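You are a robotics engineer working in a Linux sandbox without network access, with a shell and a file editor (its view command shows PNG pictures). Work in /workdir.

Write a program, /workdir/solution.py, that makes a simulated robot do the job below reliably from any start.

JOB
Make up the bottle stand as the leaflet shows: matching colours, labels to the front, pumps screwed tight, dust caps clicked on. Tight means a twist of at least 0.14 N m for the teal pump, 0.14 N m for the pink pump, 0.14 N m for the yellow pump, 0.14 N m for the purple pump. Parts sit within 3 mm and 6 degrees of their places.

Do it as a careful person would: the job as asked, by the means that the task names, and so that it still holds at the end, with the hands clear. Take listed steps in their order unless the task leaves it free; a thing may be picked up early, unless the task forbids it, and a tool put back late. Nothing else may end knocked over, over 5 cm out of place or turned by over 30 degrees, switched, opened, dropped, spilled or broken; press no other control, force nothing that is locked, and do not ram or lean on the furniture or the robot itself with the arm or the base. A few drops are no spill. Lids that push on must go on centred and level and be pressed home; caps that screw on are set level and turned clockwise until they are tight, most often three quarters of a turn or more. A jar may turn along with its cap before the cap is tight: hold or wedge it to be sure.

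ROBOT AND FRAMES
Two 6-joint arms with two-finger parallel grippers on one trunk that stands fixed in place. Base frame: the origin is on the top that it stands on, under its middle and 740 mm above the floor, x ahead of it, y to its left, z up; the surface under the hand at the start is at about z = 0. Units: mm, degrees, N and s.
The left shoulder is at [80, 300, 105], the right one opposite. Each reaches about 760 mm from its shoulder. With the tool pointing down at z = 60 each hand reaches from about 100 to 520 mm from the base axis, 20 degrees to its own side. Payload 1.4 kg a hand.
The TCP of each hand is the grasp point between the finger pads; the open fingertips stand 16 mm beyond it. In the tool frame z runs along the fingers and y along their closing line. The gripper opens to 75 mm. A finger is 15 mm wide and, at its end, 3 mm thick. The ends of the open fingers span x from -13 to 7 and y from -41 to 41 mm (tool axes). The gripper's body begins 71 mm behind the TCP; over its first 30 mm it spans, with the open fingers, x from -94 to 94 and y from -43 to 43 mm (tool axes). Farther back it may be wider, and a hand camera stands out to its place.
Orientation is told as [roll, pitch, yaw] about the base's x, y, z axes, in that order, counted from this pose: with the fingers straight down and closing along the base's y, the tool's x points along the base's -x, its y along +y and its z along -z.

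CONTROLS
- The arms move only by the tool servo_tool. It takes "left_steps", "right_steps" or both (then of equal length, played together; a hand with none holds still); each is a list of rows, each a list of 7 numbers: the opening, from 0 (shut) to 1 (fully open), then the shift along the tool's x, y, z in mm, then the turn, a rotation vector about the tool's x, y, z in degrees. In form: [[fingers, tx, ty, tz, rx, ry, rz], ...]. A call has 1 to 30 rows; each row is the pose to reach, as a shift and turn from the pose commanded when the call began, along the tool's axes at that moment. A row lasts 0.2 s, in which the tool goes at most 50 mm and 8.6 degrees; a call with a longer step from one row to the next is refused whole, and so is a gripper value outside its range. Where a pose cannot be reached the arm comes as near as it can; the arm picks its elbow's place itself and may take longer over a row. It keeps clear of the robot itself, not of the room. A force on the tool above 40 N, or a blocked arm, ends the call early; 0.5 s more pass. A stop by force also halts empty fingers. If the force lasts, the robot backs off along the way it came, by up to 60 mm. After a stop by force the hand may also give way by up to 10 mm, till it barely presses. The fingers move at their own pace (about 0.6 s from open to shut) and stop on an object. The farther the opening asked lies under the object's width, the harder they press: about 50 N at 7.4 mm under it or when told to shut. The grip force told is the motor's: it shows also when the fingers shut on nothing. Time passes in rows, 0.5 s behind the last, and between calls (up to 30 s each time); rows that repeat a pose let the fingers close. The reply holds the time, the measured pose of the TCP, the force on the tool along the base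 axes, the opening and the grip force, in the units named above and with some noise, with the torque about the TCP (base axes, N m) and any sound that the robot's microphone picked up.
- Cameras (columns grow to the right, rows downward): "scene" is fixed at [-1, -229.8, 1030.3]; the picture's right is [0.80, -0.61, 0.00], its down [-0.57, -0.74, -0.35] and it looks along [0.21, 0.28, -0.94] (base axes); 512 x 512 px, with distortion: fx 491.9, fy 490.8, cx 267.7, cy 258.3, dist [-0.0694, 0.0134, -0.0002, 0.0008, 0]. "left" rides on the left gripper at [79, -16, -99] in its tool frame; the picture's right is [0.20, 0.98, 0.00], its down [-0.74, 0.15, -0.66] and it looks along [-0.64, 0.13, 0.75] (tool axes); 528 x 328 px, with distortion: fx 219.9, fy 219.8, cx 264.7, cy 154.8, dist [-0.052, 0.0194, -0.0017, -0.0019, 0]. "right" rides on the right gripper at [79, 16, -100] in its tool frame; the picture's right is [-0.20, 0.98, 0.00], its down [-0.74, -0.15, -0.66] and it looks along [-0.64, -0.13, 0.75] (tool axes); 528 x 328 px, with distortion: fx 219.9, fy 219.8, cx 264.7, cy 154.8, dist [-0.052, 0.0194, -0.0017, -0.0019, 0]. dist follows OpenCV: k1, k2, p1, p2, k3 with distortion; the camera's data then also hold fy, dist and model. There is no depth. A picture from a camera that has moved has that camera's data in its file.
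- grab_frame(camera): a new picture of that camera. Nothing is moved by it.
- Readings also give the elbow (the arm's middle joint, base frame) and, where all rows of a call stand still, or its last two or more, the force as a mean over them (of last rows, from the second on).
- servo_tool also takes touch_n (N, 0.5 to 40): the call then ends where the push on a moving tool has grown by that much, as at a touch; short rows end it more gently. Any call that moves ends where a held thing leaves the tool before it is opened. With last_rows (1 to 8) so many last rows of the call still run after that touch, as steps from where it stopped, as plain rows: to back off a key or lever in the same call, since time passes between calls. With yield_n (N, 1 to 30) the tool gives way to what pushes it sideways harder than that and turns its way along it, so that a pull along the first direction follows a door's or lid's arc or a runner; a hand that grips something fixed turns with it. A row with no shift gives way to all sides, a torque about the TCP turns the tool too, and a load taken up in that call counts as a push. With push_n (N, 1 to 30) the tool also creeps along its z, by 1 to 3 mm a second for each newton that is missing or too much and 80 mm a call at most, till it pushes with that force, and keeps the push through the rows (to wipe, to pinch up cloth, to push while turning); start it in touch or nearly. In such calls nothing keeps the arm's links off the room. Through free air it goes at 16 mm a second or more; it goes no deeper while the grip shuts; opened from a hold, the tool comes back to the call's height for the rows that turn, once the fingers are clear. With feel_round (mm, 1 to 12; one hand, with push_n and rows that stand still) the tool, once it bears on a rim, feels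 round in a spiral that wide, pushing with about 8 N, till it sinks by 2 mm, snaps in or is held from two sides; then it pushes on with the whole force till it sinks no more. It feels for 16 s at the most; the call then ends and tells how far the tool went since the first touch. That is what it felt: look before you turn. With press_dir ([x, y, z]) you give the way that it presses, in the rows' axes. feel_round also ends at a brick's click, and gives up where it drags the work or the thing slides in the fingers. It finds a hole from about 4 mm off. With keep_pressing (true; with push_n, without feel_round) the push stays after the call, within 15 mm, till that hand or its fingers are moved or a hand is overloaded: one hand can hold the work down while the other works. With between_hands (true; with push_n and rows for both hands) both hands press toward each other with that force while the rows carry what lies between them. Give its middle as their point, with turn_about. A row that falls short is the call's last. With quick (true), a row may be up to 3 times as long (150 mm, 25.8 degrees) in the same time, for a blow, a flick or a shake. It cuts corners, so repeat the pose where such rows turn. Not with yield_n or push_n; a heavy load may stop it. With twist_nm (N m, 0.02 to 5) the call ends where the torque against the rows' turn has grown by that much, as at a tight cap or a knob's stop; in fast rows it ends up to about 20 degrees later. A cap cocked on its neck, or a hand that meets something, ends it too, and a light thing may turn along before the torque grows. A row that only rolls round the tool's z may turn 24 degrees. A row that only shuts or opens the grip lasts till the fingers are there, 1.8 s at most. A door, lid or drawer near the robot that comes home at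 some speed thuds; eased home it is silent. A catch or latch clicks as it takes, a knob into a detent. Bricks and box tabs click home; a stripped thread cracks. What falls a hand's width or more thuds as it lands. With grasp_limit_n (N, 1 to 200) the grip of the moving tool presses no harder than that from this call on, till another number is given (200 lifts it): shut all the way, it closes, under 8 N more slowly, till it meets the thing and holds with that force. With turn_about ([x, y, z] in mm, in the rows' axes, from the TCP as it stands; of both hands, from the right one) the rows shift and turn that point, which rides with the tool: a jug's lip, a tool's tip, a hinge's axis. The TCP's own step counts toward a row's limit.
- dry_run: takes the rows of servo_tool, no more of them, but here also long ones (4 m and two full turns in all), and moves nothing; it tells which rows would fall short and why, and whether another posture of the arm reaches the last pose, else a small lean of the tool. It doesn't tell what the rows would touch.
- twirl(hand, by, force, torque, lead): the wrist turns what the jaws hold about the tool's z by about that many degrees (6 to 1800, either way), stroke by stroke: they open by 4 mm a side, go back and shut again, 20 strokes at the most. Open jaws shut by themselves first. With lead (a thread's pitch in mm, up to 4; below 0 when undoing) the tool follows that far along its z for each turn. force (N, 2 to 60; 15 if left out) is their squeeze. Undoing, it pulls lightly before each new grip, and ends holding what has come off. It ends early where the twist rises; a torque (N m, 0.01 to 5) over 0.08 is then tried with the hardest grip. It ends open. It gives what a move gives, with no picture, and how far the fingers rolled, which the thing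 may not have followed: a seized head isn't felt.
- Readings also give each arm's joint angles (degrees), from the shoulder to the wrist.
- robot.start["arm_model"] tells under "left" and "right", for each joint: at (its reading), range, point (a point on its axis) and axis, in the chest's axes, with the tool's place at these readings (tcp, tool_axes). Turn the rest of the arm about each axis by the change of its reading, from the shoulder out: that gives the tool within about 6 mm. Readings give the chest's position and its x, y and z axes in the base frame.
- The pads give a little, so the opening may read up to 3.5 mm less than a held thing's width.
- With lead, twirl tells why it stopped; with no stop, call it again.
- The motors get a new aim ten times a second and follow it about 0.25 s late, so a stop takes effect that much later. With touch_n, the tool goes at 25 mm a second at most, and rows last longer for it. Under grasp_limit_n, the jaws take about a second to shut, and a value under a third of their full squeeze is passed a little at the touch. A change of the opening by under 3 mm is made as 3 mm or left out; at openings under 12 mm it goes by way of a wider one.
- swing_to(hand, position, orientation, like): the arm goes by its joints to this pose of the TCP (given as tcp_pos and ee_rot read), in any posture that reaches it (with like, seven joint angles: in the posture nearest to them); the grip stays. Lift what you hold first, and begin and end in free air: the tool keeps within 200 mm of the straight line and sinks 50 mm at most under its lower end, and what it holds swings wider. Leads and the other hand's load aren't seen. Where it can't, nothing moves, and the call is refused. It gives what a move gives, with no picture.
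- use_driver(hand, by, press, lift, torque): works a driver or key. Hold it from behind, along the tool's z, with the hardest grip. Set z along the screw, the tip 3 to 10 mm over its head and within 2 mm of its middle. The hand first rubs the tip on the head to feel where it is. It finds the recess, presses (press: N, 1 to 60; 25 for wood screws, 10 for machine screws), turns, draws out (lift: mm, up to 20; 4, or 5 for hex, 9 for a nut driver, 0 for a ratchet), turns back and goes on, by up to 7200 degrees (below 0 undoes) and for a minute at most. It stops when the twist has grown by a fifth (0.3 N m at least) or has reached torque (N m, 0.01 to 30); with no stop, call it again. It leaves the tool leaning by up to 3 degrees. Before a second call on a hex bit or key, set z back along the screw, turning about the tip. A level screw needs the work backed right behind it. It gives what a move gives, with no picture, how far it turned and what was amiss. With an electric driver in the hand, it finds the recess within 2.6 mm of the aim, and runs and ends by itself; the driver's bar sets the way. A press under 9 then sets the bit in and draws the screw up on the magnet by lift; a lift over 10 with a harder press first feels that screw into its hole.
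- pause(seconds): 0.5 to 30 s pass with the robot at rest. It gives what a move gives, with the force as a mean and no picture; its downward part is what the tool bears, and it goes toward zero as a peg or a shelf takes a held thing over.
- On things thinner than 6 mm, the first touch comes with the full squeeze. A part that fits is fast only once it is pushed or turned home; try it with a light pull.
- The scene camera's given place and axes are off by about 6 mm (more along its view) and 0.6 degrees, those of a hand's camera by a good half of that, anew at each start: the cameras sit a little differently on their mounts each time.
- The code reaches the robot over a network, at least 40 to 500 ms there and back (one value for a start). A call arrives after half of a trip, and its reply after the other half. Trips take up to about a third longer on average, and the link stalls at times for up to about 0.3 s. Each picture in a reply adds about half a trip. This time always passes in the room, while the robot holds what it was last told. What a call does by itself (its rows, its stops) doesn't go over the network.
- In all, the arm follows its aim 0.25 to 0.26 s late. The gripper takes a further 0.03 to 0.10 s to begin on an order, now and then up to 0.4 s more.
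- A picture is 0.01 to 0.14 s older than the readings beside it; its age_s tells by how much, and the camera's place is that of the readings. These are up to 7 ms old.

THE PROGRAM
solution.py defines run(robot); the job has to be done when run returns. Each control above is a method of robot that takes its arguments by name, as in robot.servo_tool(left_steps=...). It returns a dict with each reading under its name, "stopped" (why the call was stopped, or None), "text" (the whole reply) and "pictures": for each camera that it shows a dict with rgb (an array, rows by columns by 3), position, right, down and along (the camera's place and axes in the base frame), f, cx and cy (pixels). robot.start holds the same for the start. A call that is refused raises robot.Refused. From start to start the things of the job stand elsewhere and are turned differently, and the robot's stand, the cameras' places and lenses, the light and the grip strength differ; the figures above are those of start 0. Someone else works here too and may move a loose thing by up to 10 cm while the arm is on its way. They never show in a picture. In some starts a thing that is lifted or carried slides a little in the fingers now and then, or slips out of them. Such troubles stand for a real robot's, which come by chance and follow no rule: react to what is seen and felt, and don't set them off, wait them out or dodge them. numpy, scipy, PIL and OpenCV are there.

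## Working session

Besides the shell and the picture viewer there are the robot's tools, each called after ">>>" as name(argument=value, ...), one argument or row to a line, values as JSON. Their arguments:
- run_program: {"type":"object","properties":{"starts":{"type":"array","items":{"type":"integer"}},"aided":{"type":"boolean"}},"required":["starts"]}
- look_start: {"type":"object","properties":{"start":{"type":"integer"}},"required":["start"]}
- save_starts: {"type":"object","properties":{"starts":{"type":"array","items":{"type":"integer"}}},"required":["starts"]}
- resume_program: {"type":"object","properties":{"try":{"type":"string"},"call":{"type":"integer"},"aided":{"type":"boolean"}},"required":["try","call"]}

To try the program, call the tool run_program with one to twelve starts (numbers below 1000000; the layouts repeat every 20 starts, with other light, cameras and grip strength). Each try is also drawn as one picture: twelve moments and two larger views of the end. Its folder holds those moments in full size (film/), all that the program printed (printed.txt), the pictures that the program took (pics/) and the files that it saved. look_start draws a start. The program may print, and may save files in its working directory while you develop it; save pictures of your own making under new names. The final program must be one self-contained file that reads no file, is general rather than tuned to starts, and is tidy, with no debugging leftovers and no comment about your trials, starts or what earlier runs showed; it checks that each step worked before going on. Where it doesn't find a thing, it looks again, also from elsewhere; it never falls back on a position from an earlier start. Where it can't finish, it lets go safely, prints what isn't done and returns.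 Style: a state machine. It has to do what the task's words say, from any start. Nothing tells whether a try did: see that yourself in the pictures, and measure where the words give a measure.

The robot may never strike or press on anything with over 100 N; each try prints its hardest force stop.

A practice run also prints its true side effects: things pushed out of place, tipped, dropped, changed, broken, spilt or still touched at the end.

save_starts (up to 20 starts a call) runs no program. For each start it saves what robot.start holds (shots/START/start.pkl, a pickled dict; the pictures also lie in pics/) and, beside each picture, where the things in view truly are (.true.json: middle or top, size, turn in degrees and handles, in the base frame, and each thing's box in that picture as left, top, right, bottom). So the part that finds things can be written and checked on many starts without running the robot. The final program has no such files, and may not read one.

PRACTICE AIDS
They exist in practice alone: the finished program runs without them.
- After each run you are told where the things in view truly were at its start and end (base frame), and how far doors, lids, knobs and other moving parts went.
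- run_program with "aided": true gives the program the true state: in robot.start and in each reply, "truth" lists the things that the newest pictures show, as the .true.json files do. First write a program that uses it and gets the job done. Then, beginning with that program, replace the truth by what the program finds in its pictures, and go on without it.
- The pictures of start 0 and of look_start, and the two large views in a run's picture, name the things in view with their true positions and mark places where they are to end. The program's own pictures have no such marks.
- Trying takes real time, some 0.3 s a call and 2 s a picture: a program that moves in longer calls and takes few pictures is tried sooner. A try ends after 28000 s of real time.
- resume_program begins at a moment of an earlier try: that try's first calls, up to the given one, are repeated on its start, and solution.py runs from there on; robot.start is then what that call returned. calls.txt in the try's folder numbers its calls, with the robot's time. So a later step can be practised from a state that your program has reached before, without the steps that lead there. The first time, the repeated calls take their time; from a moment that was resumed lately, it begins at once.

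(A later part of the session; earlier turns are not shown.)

```bash
cd /workdir; cat src/30_view.py src/35_things.py
```

```text
# ---------------------------------------------------------------------------
# Pictures
# ---------------------------------------------------------------------------

TABLE_TINT = np.array([0.84, 1.0, 1.18])
EDGE_NOISE = 0.6            # pixels


def sample(image, pixels):
    """Bilinear values of an image at any array of pixels; zero outside it."""
    flat = pixels.reshape(-1, 2).astype(np.float32)
    grid = np.zeros((len(flat) // 256 + 1, 256, 2), np.float32)
    grid.reshape(-1, 2)[:len(flat)] = flat
    values = cv2.remap(image, grid, None, cv2.INTER_LINEAR).reshape((-1,) + image.shape[2:])
    return values[:len(flat)].reshape(pixels.shape[:-1] + image.shape[2:])


def local_mean(values, mask, usual):
    """The mean of the masked values round each pixel; where there are none, the usual value."""
    total, count = (cv2.blur(cv2.blur(np.float32(layer), (61, 61)), (61, 61)) for layer in (values * mask, mask))
    return (total + 0.05 * usual) / (count + 0.05)


def colour_maps(image):
    """One soft mask per colour, with light and colour cast judged by the blue table."""
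    hue, strength, light = cv2.split(cv2.cvtColor(image[::3, ::3], cv2.COLOR_RGB2HSV))
    blue = image[::3, ::3][(hue > 195) & (hue < 240) & (strength > 0.1) & (light > 0.22)]
    table = np.median(blue, 0) if len(blue) > 200 else TABLE_TINT * 0.45
    balanced = (image * TABLE_TINT / table / TABLE_TINT[2]).astype(np.float32)
    hue, strength, light = cv2.split(cv2.cvtColor(balanced, cv2.COLOR_RGB2HSV))

    def tinted(low, high, least, darkest):
        return ((hue - low) % 360 < high - low) & (strength > least) & (light > darkest)

    bleached, bluish = image.min(-1) > 0.88, tinted(197, 235, 0.17, 0.35)
    pale = strength < local_mean(strength, bluish & (strength > 0.21), 0.288) - 0.05
    masks = {
        TEAL: tinted(150, 197, 0.33, 0.15),
        PINK: tinted(322, 373, 0.2, 0.45),
        YELLOW: tinted(35, 68, 0.5, 0.4) & (hue + 60 * strength > 73),
        PURPLE: tinted(241, 300, 0.22, 0.3),
        TABLE: bluish & ~pale,
        WHITE: (strength < 0.3) & (light > 0.9) & ~tinted(130, 375, 0.12, 0) | bleached,
        GREY: pale & (light > 0.72 - strength) & ~tinted(270, 480, 0.06, 0) & ~bleached,
    }
    masks[WOOD] = tinted(14, 40, 0.3, 0.25) & ~masks[YELLOW]
    masks[DARK] = (light < 0.8) & ~np.any(list(masks.values()), 0)
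    return {colour: cv2.GaussianBlur(mask.astype(np.uint8) * 255, (0, 0), 0.7)
            for colour, mask in masks.items()}


class View:
    """A picture with its lens, its colour maps and the believed pose of its camera."""

    def __init__(self, picture):
        axes = np.array([picture["right"], picture["down"], picture["along"]], float).T
        self.pose = pose(Rotation.from_matrix(axes).as_matrix(), picture["position"])
        self.focal = np.array([picture["f"], picture.get("fy", picture["f"])], float)
        self.centre = np.array([picture["cx"], picture["cy"]], float)
        self.lens = np.array(picture.get("dist", np.zeros(5)), float)
        self.image = cv2.GaussianBlur(np.asarray(picture["rgb"], np.float32) / 255, (0, 0), 0.7)
        self.size = np.array(self.image.shape[1::-1])
        self.colours = colour_maps(self.image)
        self.robot_parts = []

    @property
    def eye(self):
        return self.pose[:3, 3]

    def distort(self, points):
        k1, k2, p1, p2, k3 = self.lens
        x, y = points[..., 0], points[..., 1]
        r2 = np.minimum(x * x + y * y, 4.0)
        gain = 1 + r2 * (k1 + r2 * (k2 + r2 * k3)) + 2 * (p1 * y + p2 * x).clip(-0.1, 0.1)
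        return np.stack([x * gain + p2 * r2, y * gain + p1 * r2], -1)

    def pixels_of(self, local):
        """Pixels of points given in the camera's frame."""
        flat = local[..., :2] / np.maximum(local[..., 2:], 1.0)
        return self.distort(flat) * self.focal + self.centre

    def project(self, points):
        return self.pixels_of(apply(inverse(self.pose), points))

    def rays(self, pixels):
        flat = seen = (pixels - self.centre) / self.focal
        for _ in range(4):
            flat = flat + seen - self.distort(flat)
        return unit(flat @ self.pose[:3, :2].T + self.pose[:3, 2])

    def on_level(self, pixels, height):
        """Where the rays through these pixels meet a level plane."""
        rays = self.rays(pixels)
        return self.eye + rays * (height - self.eye[2]) / np.minimum(rays[..., 2:], -1e-3)

    def shows(self, pixels, border=2):
        return ((pixels >= border) & (pixels <= self.size - 1 - border)).all(-1)

    def cast(self, pixels, bodies):
        """Depth and colour of what the bodies put at these pixels, and which body it is."""
        rays = self.rays(pixels)
        depth = np.full(len(rays), np.inf)
        colour, owner = np.full(len(rays), TABLE), np.full(len(rays), -1)
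        for index, body in enumerate(bodies):
            eye = (self.eye - body.pose[:3, 3]) @ body.pose[:3, :3]
            local = rays @ body.pose[:3, :3]
            for solid in body.solids:
                towards = solid.centre - eye
                reach = towards @ towards - solid.radius ** 2
                near = np.flatnonzero(local @ towards > (np.sqrt(reach) if reach > 0 else -np.inf))
                if len(near):
                    run = solid.depth(eye, local[near])
                    first = run < depth[near]
                    hit = near[first]
                    depth[hit], colour[hit], owner[hit] = run[first], solid.colour, index
        return depth, colour, owner

    def sees(self, points, bodies):
        """Which of the points lie in the picture and are hidden by nothing."""
        local = apply(inverse(self.pose), points)
        pixels = self.pixels_of(local)
        depth = self.cast(pixels, [*bodies, *self.robot_parts])[0]
        return self.shows(pixels) & (local[:, 2] > 15) & (depth > norm(local))

    def share_of(self, colours, pixels):
        """How much each row of pixels shows its row's colour."""
        result = np.zeros(pixels.shape[:-1])
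        for colour in np.unique(colours):
            result[colours == colour] = sample(self.colours[colour], pixels[colours == colour]) / 255
        return result


class Outline:
    """The borders that a body should show in a view, and where the picture has them."""

    def __init__(self, view, body, others):
        self.view = view
        eye = apply(inverse(body.pose), view.eye)
        parts = [(*edges.seen_from(eye), solid.colour)
                 for solid in body.solids for edges in solid.edges]
        points, outward = (np.vstack([part[k] for part in parts]) for k in (0, 1))
        colours = np.concatenate([np.full(len(part[0]), part[2]) for part in parts])
        to_camera = inverse(view.pose) @ body.pose
        local = apply(to_camera, points)
        pixels = view.pixels_of(local)
        along, across = (view.pixels_of(apply(to_camera, points + 0.1 * way)) - pixels
                         for way in (np.cross(outward, unit(eye - points)), outward))
        normals = unit(along[:, ::-1] * [1, -1])
        normals *= np.sign(dot(normals, across))[:, None]

        shown = np.flatnonzero(view.shows(pixels, 4) & (local[:, 2] > 15))
        probes = pixels[shown, None] + np.array([-1.3, 2, -3.5, 3.5])[:, None] * normals[shown, None]
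        depth, colour, owner = (values.reshape(-1, 4) for values in view.cast(
            probes.reshape(-1, 2), [body, *others, *view.robot_parts]))
        nearer = depth < norm(local[shown])[:, None] - np.where(owner == 0, 14, 2)
        shown = shown[(owner[:, 0] == 0) & (colour[:, 0] == colours[shown])
                      & (colour[:, 1] != colours[shown]) & ~nearer[:, 1]
                      & ~(nearer & (owner != 0)).any(1)]
        self.points, self.colours = points[shown], colours[shown]
        self.pixels, self.normals = pixels[shown], normals[shown]
        self.found = np.zeros(len(shown), bool)

    def snap(self, reach):
        """Move each pixel to the likeliest border within `reach` of it."""
        steps = np.arange(-reach - 2, reach + 2.1, 0.5)
        line = self.pixels[:, None] + steps[:, None] * self.normals[:, None]
        profile, share = sample(self.view.image, line), self.view.share_of(self.colours, line)
        contrast = norm(profile[:, 6:-2] - profile[:, 2:-6]) * self.view.shows(line[:, 4:-4])
        leaving = share[:, :-8] * (1 - 0.8 * share[:, 8:])
        steps, rows = steps[4:-4], np.arange(len(line))
        peak = contrast >= np.maximum(np.roll(contrast, 1, 1), np.roll(contrast, -1, 1))
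        peak[:, [0, -1]] = False
        score = peak * np.sqrt(contrast) * (0.15 + leaving) * np.exp(-0.5 * (steps / reach) ** 2)
        best = score.argmax(1).clip(1, len(steps) - 2)
        before, top, after = (contrast[rows, best + k] for k in (-1, 0, 1))
        offset = steps[best] + 0.25 * ((before - after) / (before - 2 * top + after - 1e-9)).clip(-1, 1)
        self.pixels = self.pixels + offset[:, None] * self.normals
        self.found = peak[rows, best] & (top > 0.035) & (
            (leaving[rows, best] > 0.15) | np.isin(self.colours, (GREY, WHITE, DARK)))
        self.weights = self.found * np.minimum(top / 0.12, 1)

    def misfit(self, body_pose):
        """Pixels by which the body, so placed, misses each found border."""
        pixels = self.view.pixels_of(apply(inverse(self.view.pose) @ body_pose, self.points))
        return dot(pixels - self.pixels, self.normals)


@dataclass
class Fit:
    pose: np.ndarray
    matched: int                # border samples that agree with the pose
    expected: int
    information: np.ndarray

    @property
    def support(self):
        return self.matched / (self.expected + 4)


def fit_body(body, views, others, spread, reaches=(6, 3, 2), frame=None):
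    """Lay a body's outline on the pictures. `spread` tells how far its pose may be off, along
    and about the axes of `frame` (its own, if none is given)."""
    frame = body.pose if frame is None else frame
    rest = inverse(frame) @ body.pose
    prior = np.diag(np.maximum(spread, 1e-3) ** -2.0)
    nudges = np.vstack([np.zeros(6), 1e-2 * np.eye(6)])
    change = np.zeros(6)
    for reach in reaches:
        moved = Body(body.solids, frame @ from_vector(change) @ rest)
        outlines = [Outline(view, moved, others) for view in views]
        for outline in outlines:
            outline.snap(reach)
        weights = np.concatenate([outline.weights for outline in outlines])
        for scale in np.maximum(reach * np.array([0.6, 0.35, 0.2, 0.2]), 0.4):
            poses = frame @ from_vector(change + nudges) @ rest
            misfits = np.hstack([outline.misfit(poses) for outline in outlines])
            slopes = (misfits[1:] - misfits[0]) / 1e-2
            weighted = slopes * weights / (1 + (misfits[0] / scale) ** 2) ** 1.5 / EDGE_NOISE ** 2
            information = weighted @ slopes.T
            change = change - np.linalg.solve(information + prior, weighted @ misfits[0] + prior @ change)
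    matched = int(((weights > 0) & (abs(misfits[0]) < 1.0)).sum())
    return Fit(frame @ from_vector(change) @ rest, matched, len(weights), information)


# ---------------------------------------------------------------------------
# The things of the job, and finding them
# ---------------------------------------------------------------------------

OWN = -1                    # stands for a thing's own colour


@dataclass(eq=False)
class Kind:
    """What things of one sort share. `probes` are points with the colour that they show when
    the thing is there; `rests` are the poses in which it can be at rest over the origin."""
    name: str
    probes: list
    rests: list
    fallen: list = ()
    width: float = 0.0
    tip_height: float = 0.0     # of the fingertips on it, when gripped
    height: float = 0.0
    squeeze: float = 0.0
    round: bool = False


def lying(height, middle, tilt=90):
    return [standing(height * Z, yaw) @ turn(1, tilt) @ shift(-middle * Z) for yaw in range(0, 360, 30)]


BOTTLE = Kind("bottle", [(80 * Z, OWN)] + [(p, OWN) for p in itertools.product((-16, 16), (-16, 16), (4, 68))],
              [turn(2, yaw) for yaw in range(0, 90, 15)], lying(20, 38),
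              width=40.0, tip_height=40.0, height=BOTTLE_HEIGHT, squeeze=30.0)
PUMP = Kind("pump", [(16 * Z, OWN), (44 * Z, WHITE), (36 * Z, WHITE)] + [(p + 3 * Z, OWN) for p in 10 * ring(4)],
            [shift((HOLDER_TOP + lift) * Z) for lift in (0, 8)], lying(15.5, 10, 101),
            width=27.0, tip_height=5.0, height=PUMP_HEIGHT, squeeze=25.0, round=True)
CAP = Kind("dust cap", [(z * Z, OWN) for z in (16, 8, 28)] + [(p, TABLE) for p in 28 * ring(3)],
           [np.eye(4)], lying(13.7, 16.5),
           width=27.0, tip_height=11.0, height=CAP_HEIGHT, squeeze=15.0, round=True)
STAND = Kind("stand", [], [], height=STAND_TOP)
HOLDER = Kind("pump holder", [((x, y, 72), OWN) for x in (-108, -55, 0, 55, 108) for y in (-20, 20)],
              [turn(2, yaw) for yaw in range(-90, 90, 5)], height=HOLDER_TOP)
LEAFLET = Kind("leaflet", [((x, y, 0), colour) for y in range(-200, 201, 50) for x, colour in ((12, OWN), (-12, TABLE))]
               + [((x, y, 0), TABLE) for x in (0, 12) for y in (-240, -225, 225, 240)],
               [turn(2, yaw) for yaw in range(-60, 61, 3)])


@dataclass(eq=False)
class Thing(Body):
    kind: Kind = None
    colour: int = WHITE
    clues: np.ndarray = field(default_factory=lambda: np.zeros(4))      # for a label on each face
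    lost: bool = True           # its pose, if any, is only where it was last seen
    searched_in_vain: bool = False

    @property
    def middle(self):
        return apply(self.pose, self.solids[0].centre)

    @property
    def label_known(self):
        return self.kind is not BOTTLE or self.clues[0] - self.clues[1:].max() > 0.35

    @property
    def name(self):
        return f"{SET_COLOURS.get(self.colour, '')} {self.kind.name}".strip()

    def distance(self, points):
        local = apply(inverse(self.pose), points)
        return np.min([solid.distance(local) for solid in self.solids], 0)

    def underlies(self, points):
        """Whether each point lies over or in the thing, seen from above."""
        local = apply(inverse(self.pose), points)
        return ((local > self.corners.min(0)) & (local < self.corners.max(0)))[..., :2].all(-1)

    def at(self, where):
        return Thing(self.solids, where, self.kind, self.colour, self.clues.copy())

    def take_place_of(self, found):
        """Adopt a fitted pose; one that is all but upright is taken as upright."""
        self.pose, self.clues, self.lost = found.pose, found.clues, False
        if tilt_of(self.pose) < 5:
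            centre, height = self.solids[0].centre, self.pose[2, 3]
            upright = standing(found.middle, bearing(self.pose[:3, 0])) @ shift(-centre)
            self.pose = levelled(upright, height if height > 6 else 0.0)


def patch(thing, view, others):
    """Pixels on and round a thing, with the colour and the body (0: the thing) due at each."""
    local = apply(inverse(view.pose) @ thing.pose, thing.corners)
    outline = view.pixels_of(local)
    pixels = outline.min(0) + np.mgrid[-0.2:1.2:26j, -0.2:1.2:26j].reshape(2, -1).T * np.ptp(outline, axis=0)
    pixels = pixels[view.shows(pixels) & (local[:, 2].min() > 20)]
    return pixels, *view.cast(pixels, [thing, *others, *view.robot_parts])[1:]


def agreement(thing, views, others):
    """How well the thing's colour fills its outline and no more (0 to 1)."""
    overlap = evidence = 0.0
    for view in views:
        pixels, colour, owner = patch(thing, view, others)
        seen = sample(view.colours[thing.colour], pixels) / 255
        due = (owner == 0) & (colour == thing.colour)
        weight = (owner == 0).sum() / 250 * min(1, 250 / norm(view.eye - thing.middle)) ** 2
        overlap += weight * seen[due].sum() / (due.sum() + seen[(owner <= 0) & ~due].sum() + 1)
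        evidence += weight
    return overlap / (evidence + 0.02)


def shown_gone(thing, view, others):
    """Whether a view from near by has bare table where the thing should be."""
    pixels, _, owner = patch(thing, view, others)
    if (owner == 0).sum() < 100 or norm(view.eye - thing.middle) > 400:
        return False
    bare = sample(view.colours[TABLE], pixels[owner == 0]).mean() / 255
    return bare > (0.85 if thing.kind is CAP else 0.3)


class Votes:
    """Maps over the table of the colours that the views see through points at given heights."""

    CELL = 4.0
    GRID = np.moveaxis(np.mgrid[0:680:CELL, -760:760:CELL], 0, -1)

    def __init__(self, views):
        self.views, self.levels = views, {}

    def level(self, height):
        if height not in self.levels:
            points = np.dstack([self.GRID, np.full(self.GRID.shape[:2], height)]).reshape(-1, 3)
            sums = np.zeros((TABLE + 1, len(points)), np.float32)
            for view in self.views:
                local = apply(inverse(view.pose), points)
                pixels = view.pixels_of(local)
                shown = np.flatnonzero(view.shows(pixels) & (local[:, 2] > 20))
                weight = (250 / np.clip(norm(local[shown]) * 220 / view.focal[0], 250, None)) ** 2
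                for colour, mask in view.colours.items():
                    sums[colour, shown] += weight * sample(mask, pixels[shown]) / 255
            sums[DARK] *= 0.2
            total = sums.sum(0) - np.minimum(sums[WHITE], sums[GREY])
            self.levels[height] = (sums / (total + 0.3)).reshape((-1,) + self.GRID.shape[:2])
        return self.levels[height]

    def score(self, thing, rest):
        """For each cell, how well the votes suit the thing at rest there."""
        total = 0
        for point, colour in thing.kind.probes:
            point, colour = apply(rest, point), thing.colour if colour == OWN else colour
            shares = self.level(round(point[2]))
            cells = (self.GRID + point[:2] - self.GRID[0, 0]) / self.CELL
            total += sample(shares[colour] - shares[TABLE] * (colour != TABLE), cells[..., ::-1])
        return cv2.GaussianBlur(total / len(thing.kind.probes), (0, 0), 1.2)

    def places(self, thing, rests, others, count, floor=None):
        """For each of the likeliest free places, the rests moved there, the likeliest first."""
        scores = np.array([self.score(thing, rest) for rest in rests])
        best = scores.max(0)
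        inside = np.dstack([self.GRID, 0 * best]) + apply(rests[0], thing.solids[0].centre)
        for other in others:
            best[other.distance(inside) < 4] = 0
        if floor is not None:
            best[~floor.underlies(inside)] = 0
        for _ in range(count):
            cell = np.unravel_index(best.argmax(), best.shape)
            if best[cell] > 0.12:
                order = np.argsort(-scores[(slice(None), *cell)])
                yield [shift([*self.GRID[cell], 0]) @ rests[index] for index in order]
                best[norm(self.GRID - self.GRID[cell]) < 25] = 0


def nearest_views(point, views, count=6):
    """The views that show a point from nearest."""
    def distance(view):
        return norm(view.eye - point) + 1000 * (not view.sees(point[None], [])[0])

    return sorted(views, key=distance)[:count]


def read_label(bottle, views, others):
    """Weigh, face by face, how much label the views show, and turn the bottle's pose to suit."""
    spots = np.mgrid[-20:-19, -13:13:6j, 31:62:6j].reshape(3, -1).T
    for quarter, view in itertools.product(range(4), views):
        face = bottle.pose @ turn(2, 90 * quarter)
        points = apply(face, spots)
        facing = unit(points - view.eye) @ face[:3, 0]
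        white, grey, own = (sample(view.colours[colour], view.project(points)) / 255
                            for colour in (WHITE, GREY, bottle.colour))
        bottle.clues[quarter] += np.mean(view.sees(points, others) * (facing > 0.2) * facing
                                         * (2 * np.maximum(white, grey) - own))
    quarters = bottle.clues.argmax()
    bottle.pose, bottle.clues = bottle.pose @ turn(2, 90 * quarters), np.roll(bottle.clues, -quarters)


# How freely a fit may move a thing
LEVEL, UNTILTED, LOOSE = (5, 5, 0.3, 0, 0, 12), (3, 3, 3, 0, 0, 12), (5, 5, 4, 3, 3, 12)
FAR_REACHES = (12, 8, 5, 3, 3)
FAIR, GOOD = 0.48, 0.72


def refit(guess, views, others, spread=LEVEL, reaches=(8, 5, 3, 2)):
    """How well the thing suits the views (0 to 1), and the thing as fitted to them."""
    plain = Body(guess.solids if guess.label_known else guess.solids[:-1], guess.pose)
    fit = fit_body(plain, views, others, spread, reaches, shift(guess.middle))
    found = guess.at(fit.pose)
    if found.kind is BOTTLE:
        read_label(found, views, others)
    filled = 1.0 if found.kind is LEAFLET else agreement(found, views, others)
    return np.sqrt(fit.support * filled), found


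def best_fit(guesses, views, others, spread):
    """The best of the fits from several first guesses; the first good one will do."""
    best = 0.0, None
    for guess in guesses:
        result = refit(guess, nearest_views(guess.middle, views), others, spread, FAR_REACHES)
        if result[0] > best[0] and all(norm(other.middle - result[1].middle) > 20
                                       for other in others if other.kind is guess.kind):
            best = result
        if best[0] > GOOD:
            break
    return best


def search(thing, votes, others):
    """The thing in the pose in which the views show it best, or None. Odd poses need more proof."""
    kind, best = thing.kind, (FAIR, None)
    trials = [(kind.rests, None, LOOSE if kind is PUMP else LEVEL, 0.0)]
    if kind.fallen:
        trials.append((kind.fallen, None, LOOSE if kind is PUMP else LEVEL, 0.08))
        for floor in others:
            if floor.kind in (STAND, HOLDER):
                trials += [(raised(rests, floor.kind.height), floor, LOOSE, 0.12)
                           for rests in (kind.fallen, kind.rests)]
    for rests, floor, spread, handicap in trials:
        guesses = (Thing(thing.solids, guess, kind, thing.colour)
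                   for place in votes.places(thing, rests, others, 4, floor) for guess in place[:3])
        score, found = best_fit(guesses, votes.views, others, spread)
        best = max(best, (score - handicap, found), key=lambda entry: entry[0])
        if best[0] > 0.6:
            break
    return best[1]


def stand_guesses(view):
    """Stand poses that would explain two colour patches of the picture as two of its tabs."""
    eye, tabs = view.pose[:3, 3], []
    for colour in SET_COLOURS:
        _, _, stats, centres = cv2.connectedComponentsWithStats(np.uint8(view.colours[colour] > 127))
        largest = [index for index in np.argsort(-stats[:, 4])[1:9] if stats[index, 4] > 8]
        tabs += [(colour, point) for point in view.on_level(centres[largest], STAND_TOP)]
    for (first, a), (second, b) in itertools.combinations(tabs, 2):
        scale = (second - first) * POCKET_PITCH / (norm(a - b) + 1e-6)
        if 0.6 < scale < 1.6:
            yield (standing(eye + scale * (a - eye), bearing(a - b) - 90)
                   @ shift([42, (first - 1.5) * POCKET_PITCH, -STAND_TOP]))


def stand_likeness(view, poses):
    """For each pose, how much of the stand's pattern of tabs on white the picture shows there."""
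    tabs = [((x, (1.5 - colour) * POCKET_PITCH + y, STAND_TOP), colour)
            for colour in SET_COLOURS for x in (-47, -37) for y in (-13, 0, 13)]
    white = [((x, y * POCKET_PITCH * 0.97, STAND_TOP), WHITE) for x in (-42, 0, 34) for y in range(-2, 3)]
    table = [((x, y * POCKET_PITCH, 17), TABLE) for x in (-100, 85) for y in range(-2, 3)]
    points, colours = (np.array(column) for column in zip(*tabs, *white, *table))
    return view.share_of(colours, np.swapaxes(view.project(apply(poses, points)), 0, 1)).mean(0)


def spot_stand(view, stand, others):
    """Find the stand anywhere in one picture, whose camera pose may be well off."""
    guesses = np.array(list(stand_guesses(view)))
    if not len(guesses):
        return None
    guess = guesses[stand_likeness(view, guesses).argmax()]
    moved = [Body(other.solids, guess @ inverse(stand.pose) @ other.pose) for other in others]
    rough = fit_body(Body(stand.solids, guess), [view], moved, (20, 20, 20, 6, 6, 6), (8, 6, 4, 3))
    fit = fit_body(Body(stand.solids, rough.pose), [view], moved, (20, 20, 20, 5, 5, 5), (2, 2), view.pose)
    sound = fit.support > 0.65 and fit.matched > 150 and tilt_of(fit.pose) < 14
    return fit if sound and stand_likeness(view, fit.pose[None])[0] > 0.55 else None
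```

```bash
cd /workdir; cat src/40_calibration.py src/50_arm.py src/55_clearance.py
```

```text
# ---------------------------------------------------------------------------
# Calibration: from what the motors read to where the hand truly is
# ---------------------------------------------------------------------------

class Calibration:
    """Joint zeros, sag, base play, foot pose and hand pose, fitted to sightings of the stand."""

    USUAL = np.r_[0, 0.3, -1.2, 0, 0, 0, 0, 0.03, 0.22, 0.25, 1.3, 0, -0.13, np.zeros(6),
                  0.7, 0.1, -0.6, 0, 0, 0]
    SPREAD = np.r_[1.5, 2, 4, 4, 3, 4, 0.01, 0.05, 0.15, 0.2, 0.4, 0.01, 0.04,
                   25, 25, 6, 0.5, 0.5, 2, 0.5, 0.5, 0.5, 0.3, 0.3, 0.3]
    SCATTER = np.r_[0.35, 0.35, 0.35, 0.07, 0.07, 0.07]

    def __init__(self, foot, mount):
        self.foot, self.mount = shift(foot), mount
        self.values = self.USUAL.copy()
        self.covariance = np.diag(self.SPREAD ** 2)
        self.sightings = []

    @property
    def base(self):
        return self.foot @ from_vector(self.values[13:19])

    def joint_errors(self, q, slack, values):
        errors = values[..., :6] + values[..., 6:12] * gravity_torque(q)
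        errors[..., 0] += values[..., 12] * slack
        return errors

    def tool(self, q, slack=0.0, values=None):
        """The true tool pose; `slack` (-1 to 1) tells which way the base joint last ran."""
        values = self.values if values is None else values
        hand = arm_frames(q + self.joint_errors(q, slack, values))[-1]
        foot, tip = (from_vector(part.reshape(-1, 6)).reshape(values.shape[:-1] + (4, 4))
                     for part in (values[..., 13:19], values[..., 19:25]))
        return self.foot @ foot @ hand @ tip

    def joints(self, tool, slack=0.0):
        """The readings at which the tool truly has this pose."""
        foot, tip = from_vector(self.values[13:25].reshape(2, 6))
        q = true = arm_joints(inverse(self.foot @ foot) @ tool @ inverse(tip))
        for _ in range(3):
            q = true - self.joint_errors(q, slack, self.values)
        return q

    def doubt(self, q):
        """How far the camera's pose may be off at these readings, along and about its axes."""
        samples = self.values + np.linalg.cholesky(self.covariance).T
        moved = inverse(self.tool(q) @ self.mount) @ self.tool(q, 0.0, samples) @ self.mount
        return np.hypot(norm(to_vector(moved).T), 2 * self.SCATTER)

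    def learn(self, q, slack, camera, information):
        """Take in a measured camera pose."""
        scatter = np.linalg.inv(information / 2 + 1e-4 * np.eye(6)) + np.diag(self.SCATTER ** 2)
        self.sightings.append((q, slack, inverse(camera), np.linalg.inv(np.linalg.cholesky(scatter))))
        q, slack, seen, whiten = (np.array(column) for column in zip(*self.sightings))
        nudges = np.vstack([0 * self.values, 1e-2 * np.eye(len(self.values))])[:, None]
        prior = np.diag(self.SPREAD ** -2.0)
        for tolerance in (1e4, 200, 20, 20):
            cameras = self.tool(q, slack, self.values + nudges) @ self.mount
            errors = to_vector((seen @ cameras).reshape(-1, 4, 4)).reshape(len(nudges), -1, 6, 1)
            errors = (whiten @ errors)[..., 0]
            errors = errors / np.sqrt(1 + dot(errors[0], errors[0]) / tolerance)[:, None]
            errors = errors.reshape(len(nudges), -1)
            slopes = (errors[1:] - errors[0]) / 1e-2
            self.covariance = np.linalg.inv(slopes @ slopes.T + prior)
            self.values = self.values - self.covariance @ (
                slopes @ errors[0] + prior @ (self.values - self.USUAL))


# ---------------------------------------------------------------------------
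# One arm
# ---------------------------------------------------------------------------

FULL_OPENING = 75.0
ROWS_PER_CALL = 22          # keeps the turn of one call under half a revolution
JOINT_STIFFNESS = np.array([80.0, 80, 80, 10, 10, 10])      # N m per radian
MOST_TRIM = np.array([1.5, 2, 3, 2, 1.5, 1.5])              # degrees
WOBBLE = (0, 0.7, -0.6, 0.5, -0.42, 0.35, -0.3, 0.25, -0.2, 0.1, 0)       # degrees


def lookout(heading, roll=0.0, lean=18.0):
    """Joints that hold a hand high and near its arm's foot."""
    return arm_joints(tool_pose((190, 0, 178 + 1.2 * lean), 0, lean)) + [heading, 0, 0, 0, 0, roll]


class Setback(Exception):
    """A step did not work out."""


class Arm:
    """Keeps an arm's readings and its commanded joints, and turns joint paths into rows."""

    def __init__(self, robot, side):
        self.robot, self.side = robot, side
        foot = np.r_[robot.start["arm_model"][side]["point"][0][:2], 0]
        self.foot, self.home = shift(foot), lookout(30 * np.sign(foot[1]))
        self.q, self.slack, self.grip = np.zeros(6), 0.0, FULL_OPENING
        self.sounds = ""
        self.take(robot.start)
        self.command, self.trim = self.q, np.zeros(6)
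        self.load = self.hold = None        # the part in the fingers and its pose in the tool frame
        camera = View(robot.start["pictures"][side]).pose
        self.calibration = Calibration(foot, inverse(self.as_read(self.q)) @ camera)

    def take(self, reply):
        def read(name):
            return np.array(reply[f"{self.side}_{name}"], float)

        turned = Rotation.from_euler("xyz", read("ee_rot"), degrees=True).as_matrix()
        q = arm_joints(inverse(self.foot) @ pose(turned, read("tcp_pos")) @ DOWN)
        self.slack = float(np.clip(self.slack + (q[0] - self.q[0]) / 0.15, -1, 1))
        self.q, self.opening = q, float(read("opening"))
        self.force, self.torque = read("ft_force"), read("torque")
        self.sounds += str(reply.get("heard") or "")

    def as_read(self, q):
        return self.foot @ arm_frames(q)[-1]

    @property
    def tool(self):
        return self.calibration.tool(self.q, self.slack)

    @property
    def holding(self):
        return self.load is not None and abs(self.opening - self.load.kind.width) < 4.5

    def take_load(self, part, grasp):
        """Note how a part sits that was just gripped: the pads have centred and squared it."""
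        pads = shift(PAD)
        miss = to_vector(inverse(self.tool @ pads) @ part.pose @ grasp @ pads) * [1, 0, 1, 0, 1, 0]
        self.load, self.hold = part, pads @ from_vector(miss) @ inverse(grasp @ pads)

    def lose_load(self):
        """Count the load as lost somewhere under the hand."""
        self.load.pose, self.load.lost = levelled(self.tool @ self.hold), True
        self.load = None

    def heard_click(self):
        return "snap" in self.sounds or "click" in self.sounds

    def rows(self, tools):
        steps = to_vector(inverse(self.as_read(self.command)) @ tools)
        return {f"{self.side}_steps": [[self.grip / FULL_OPENING, *step] for step in steps.tolist()]}

    def drive(self, waypoints, pace=1.0, **options):
        """Command the joints through the waypoints."""
        path = [self.command]
        for waypoint in np.clip(waypoints, JOINT_LOW, JOINT_HIGH):
            poses = self.as_read(np.linspace(path[-1], waypoint, 11))
            strides = 10 * to_vector(inverse(poses[:-1]) @ poses[1:])
            count = max(norm(strides[:, :3]).max() / 42, norm(strides[:, 3:]).max() / 7.8) / pace
            path += list(np.linspace(path[-1], waypoint, int(count) + 2)[1:])
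        for first in range(1, len(path), ROWS_PER_CALL):
            part = np.array(path[first:first + ROWS_PER_CALL])
            reply = self.robot.servo_tool(**self.rows(self.as_read(part)), **options)
            self.take(reply)
            self.command = part[-1]
            if reply["stopped"]:
                self.command, self.trim = self.q, np.zeros(6)
                raise Setback(f"the {self.side} arm was stopped ({reply['stopped']})")

    def strayed(self):
        """In free air: whether the robot has cut a command short; if so, go on from the readings."""
        miss = to_vector(inverse(self.as_read(self.command)) @ self.as_read(self.q))
        strayed = norm(miss[:3]) > 16 or norm(miss[3:]) > 4
        if strayed:
            trace("strayed", self.command - self.q, self.q)
            self.command, self.trim = self.q, np.zeros(6)
        return strayed

    def allows(self, tool):
        """Whether the robot finds this pose clear of itself, with a little to spare."""
        inward = 4 * unit((self.foot - tool)[:3, 3] * [1, 1, 0])
        read = self.as_read(self.calibration.joints(shift(inward) @ tool))
        return "no clear posture" not in self.robot.dry_run(**self.rows(read[None]))["text"]

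    def eased(self, tool, point=PAD):
        """The pose, leaned about a point of the tool no more than the wrist needs to get there."""
        pivot = standing(apply(tool, point), self.calibration.joints(tool)[0])
        tools = pivot @ turn(1, -np.arange(21)) @ inverse(pivot) @ tool
        return tools[np.minimum(joint_margin(self.calibration.joints(tools)), 1).argmax()]

    def follow(self, tools):
        """Command the tool through these poses."""
        self.drive(self.calibration.joints(tools) + self.trim)

    def slide(self, goal, step=8.0):
        """Move the tool along a straight line to a pose, by `step` mm a row."""
        start = self.calibration.tool(self.command - self.trim)
        way = to_vector(inverse(start) @ goal)
        shares = np.linspace(0, 1, int(max(norm(way[:3]), 3 * norm(way[3:])) / step) + 2)[1:]
        self.follow(start @ from_vector(shares[:, None] * way))

    def wobble(self, goal):
        """Come to a pose in a fading wobble, which shakes the joints out of their friction."""
        centre = self.calibration.joints(goal) + self.trim
        self.drive([centre + size * np.array([1, 1, -1, 1, 1, 1]) for size in WOBBLE])

    def settle(self, goal, point=(0, 0, 0), tolerance=0.8, tries=5):
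        """Bring a point of the tool to its place in a pose, trimming the command by what error is left."""
        for _ in range(tries):
            self.wobble(goal)
            self.trim = (self.trim + 0.6 * (self.calibration.joints(goal) - self.q)).clip(-MOST_TRIM, MOST_TRIM)
            error = norm((apply(self.tool, point) - apply(goal, point)) * [1, 1, 0.5])
            if error < tolerance:
                break
        return error

    def give(self, q, force, point):
        """The degrees by which the joints give when a point of the tool presses with this force."""
        points = apply(self.calibration.tool(q + np.vstack([0 * q, 0.01 * np.eye(6)])), point)
        return np.degrees((points[1:] - points[0]) @ force / np.radians(10) / JOINT_STIFFNESS)

    def set_grip(self, opening, **options):
        self.grip = opening
        self.drive([self.command] * 4, **options)


# ---------------------------------------------------------------------------
# Clearance and paths
# ---------------------------------------------------------------------------

TRAVEL_CLEARANCE = 22.0


def hand_spheres(opening, mount):
    """Spheres (x, y, z, radius) in the tool frame that cover the fingers, the palm and the camera."""
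    levels = [-section[0] for section in FINGER_SECTIONS]
    sizes = np.array([[*xs, *ys] for _, xs, ys in FINGER_SECTIONS])
    spheres = [(x, y, -85, 22) for x in (-74, -42, -10) for y in (-28, 0, 28)]
    spheres += [(-85, y, -60, 13) for y in (-33, -11, 11, 33)]
    for z in (14.3, 9, 3, -5, -14, -25, -38, -54):
        back, front, inner, outer = (np.interp(-z, levels, size) for size in sizes.T)
        radius = (outer - inner) / 2
        spheres += [(x, side * (opening / 2 + inner + radius), z, radius) for side in (1, -1)
                    for x in np.linspace(back + radius, front - radius, 3 if z > 0 else 4)]
    spheres += [(*apply(mount, (x, y, -11)), 18) for x in (-12, 12) for y in (-10, 10)]
    spheres += [(-44, 0, -130, 42), (15, 0, -125, 20), (50, 0, -125, 20)]
    return np.array(spheres, float)


def load_spheres(thing):
    """Spheres in a part's own frame that cover it."""
    if thing.kind is BOTTLE:
        return np.array([(x, y, z, 6) for x in (-15, 0, 15) for y in (-15, 0, 15)
                         for z in (6, 25, 45, 65)] + [(0, 0, 78, 11)], float)
    if thing.kind is PUMP:
        return np.array([(0, 0, z, 2) for z in np.linspace(2 - TUBE_LENGTH, 0, 8)]
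                        + [(0, 0, 13.7, 13.7), (0, 0, 38, 10)])
    return np.array([(0, 0, 13.7, 13.7), (0, 0, 20, 13.7)])


def placed(frame, spheres):
    centres = apply(frame, spheres[:, :3])
    return np.concatenate([centres, np.broadcast_to(spheres[:, 3:], centres.shape[:-1] + (1,))], -1)


def link_spheres(arm, q):
    """Spheres that cover the arm from the shoulder to the wrist."""
    shoulder, elbow, pitch, _, _ = arm_frames(q)
    links = [(shoulder, [(*UPPER_ARM * share, 50) for share in (0.45, 0.72, 1)]),
             (elbow, [(-60, 0, z, 42) for z in (60, 120, 180)]),
             (pitch, [(0, 0, 0, 50), (0, 0, -WRIST_LINK, 42), (55, 0, -WRIST_LINK, 42)])]
    return np.concatenate([placed(arm.foot @ frame, np.array(spheres, float))
                           for frame, spheres in links], -2)


class Room:
    """What one arm, with a given opening and load, has to keep clear of."""

    MAST = [cylinder(DARK, 60, 0, 150, edged=False), box(DARK, (-40, 30), (-110, 110), (150, 900), edged=False)]
    FOOT = [cylinder(DARK, 34, 0, 70, edged=False), cylinder(DARK, 42, 70, 135, edged=False)]
    FOOT_ZONE = [cylinder(DARK, 55, 0, 135, edged=False), box(DARK, (-50, 50), (-115, 115), (0, 65), edged=False)]
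    UPPER_ARM_ZONE = [cylinder(DARK, 36, 0, UPPER_ARM[2], edged=False)]

    def __init__(self, arm, other, bodies, opening, load=None, hold=None):
        self.arm = arm
        self.spheres = hand_spheres(opening, arm.calibration.mount)
        if load is not None:
            self.spheres = np.vstack([self.spheres, placed(hold, load_spheres(load))])
        self.bodies = [*bodies, Body(self.MAST, np.eye(4)), Body(self.FOOT_ZONE, other.foot)]
        self.other = np.vstack([link_spheres(other, other.home), placed(other.calibration.tool(other.home), np.array(
            [(-10, 0, -15, 55), (-44, 0, -85, 75), (70, 0, -110, 55)], float))])

    @staticmethod
    def gap(spheres, bodies):
        nearest = np.full(spheres.shape[:-2], 100.0)
        for body in bodies:
            local = apply(inverse(body.pose), spheres[..., :3])
            for solid in body.solids:
                near = norm(local - solid.centre) < solid.radius + spheres[..., 3] + 30
                gaps = np.full(near.shape, 100.0)
                gaps[near] = solid.distance(local[near]) - spheres[near][:, 3]
                nearest = np.minimum(nearest, gaps.min(-1))
        return nearest

    def clearance(self, q):
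        """The least gap to anything, for each row of joints."""
        hand = placed(self.arm.calibration.tool(q), self.spheres)
        whole = np.concatenate([hand, link_spheres(self.arm, q)], -2)
        to_other = norm(whole[..., None, :3] - self.other[:, :3]) - whole[..., 3:] - self.other[:, 3]
        return np.min([self.gap(whole, self.bodies), to_other.min((-1, -2)) - 15,
                       self.gap(hand, [Body(self.FOOT, self.arm.calibration.base)]),
                       (whole[..., 2] - whole[..., 3]).min(-1)], 0)

    def elbow_room(self, q):
        """The gap left before the robot would rather keep the hand off its own arm."""
        shoulder, *_, tool = arm_frames(q)
        zones = [Body(self.FOOT_ZONE, np.eye(4)), Body(self.UPPER_ARM_ZONE, shoulder)]
        unfolded = np.minimum(143, 193 - 0.8 * q[..., 3]) - q[..., 2]
        return np.minimum(self.gap(placed(tool, self.spheres), zones), 4 * unfolded)

    def free(self, q):
        return (self.clearance(q) > TRAVEL_CLEARANCE) & (self.elbow_room(q) > 5)

    def length(self, a, b):
        return norm((a - b) * [5, 5, 5, 4, 3, 2])

    def passable(self, a, b):
        """Whether a straight joint move stays clear; it may leave and reach narrow places."""
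        length = self.length(a, b)
        shares = np.linspace(0, 1, int(length / 14) + 2)

        def keeps(gaps, wanted):
            needed = np.minimum(gaps[0] + 0.08 * length * shares, gaps[-1] + 0.08 * length * (1 - shares))
            return (gaps >= np.minimum(needed, wanted) - 4).all()

        path = a + shares[:, None] * (b - a)
        return keeps(self.elbow_room(path), 4) and keeps(self.clearance(path), TRAVEL_CLEARANCE)

    def stopovers(self, q):
        """Clear poses above and behind the one given, the nearest first."""
        tool, foot = self.arm.calibration.tool(q), self.arm.foot[:3, 3]
        heading = turn(2, bearing(tool[:3, 3] - foot))
        poses = [shift(tool[:3, 3] + apply(heading, (-back, aside, up))) @ heading @ turn(1, -lean)
                 @ inverse(heading) @ pose(tool[:3, :3])
                 for up in (0, 25, 55, 90, 130) for back in (-50, 0, 50, 110)
                 for aside in (-50, 0, 50) for lean in (0, 12, 25)]
        joints = self.arm.calibration.joints(np.array(poses))
        joints = joints[joint_margin(joints) > 0]
        joints = joints[self.free(joints)]
        order = np.argsort(self.length(joints, q))
        return [q, *joints[order[np.unique(np.linspace(0, len(order) - 1, min(len(order), 14)).astype(int))]]]

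    def route(self, start, goal):
        """Waypoints of a clear way, or None."""
        if self.passable(start, goal):
            return [goal]
        outs = [q for q in self.stopovers(start) if self.passable(start, q)]
        ins = [q for q in self.stopovers(goal) if self.passable(q, goal)]
        ways = sorted(itertools.product(outs, ins), key=lambda way: self.length(
            np.array([start, *way]), np.array([*way, goal])).sum())
        return next(([a, b, goal] for a, b in ways if self.passable(a, b)), None)
```

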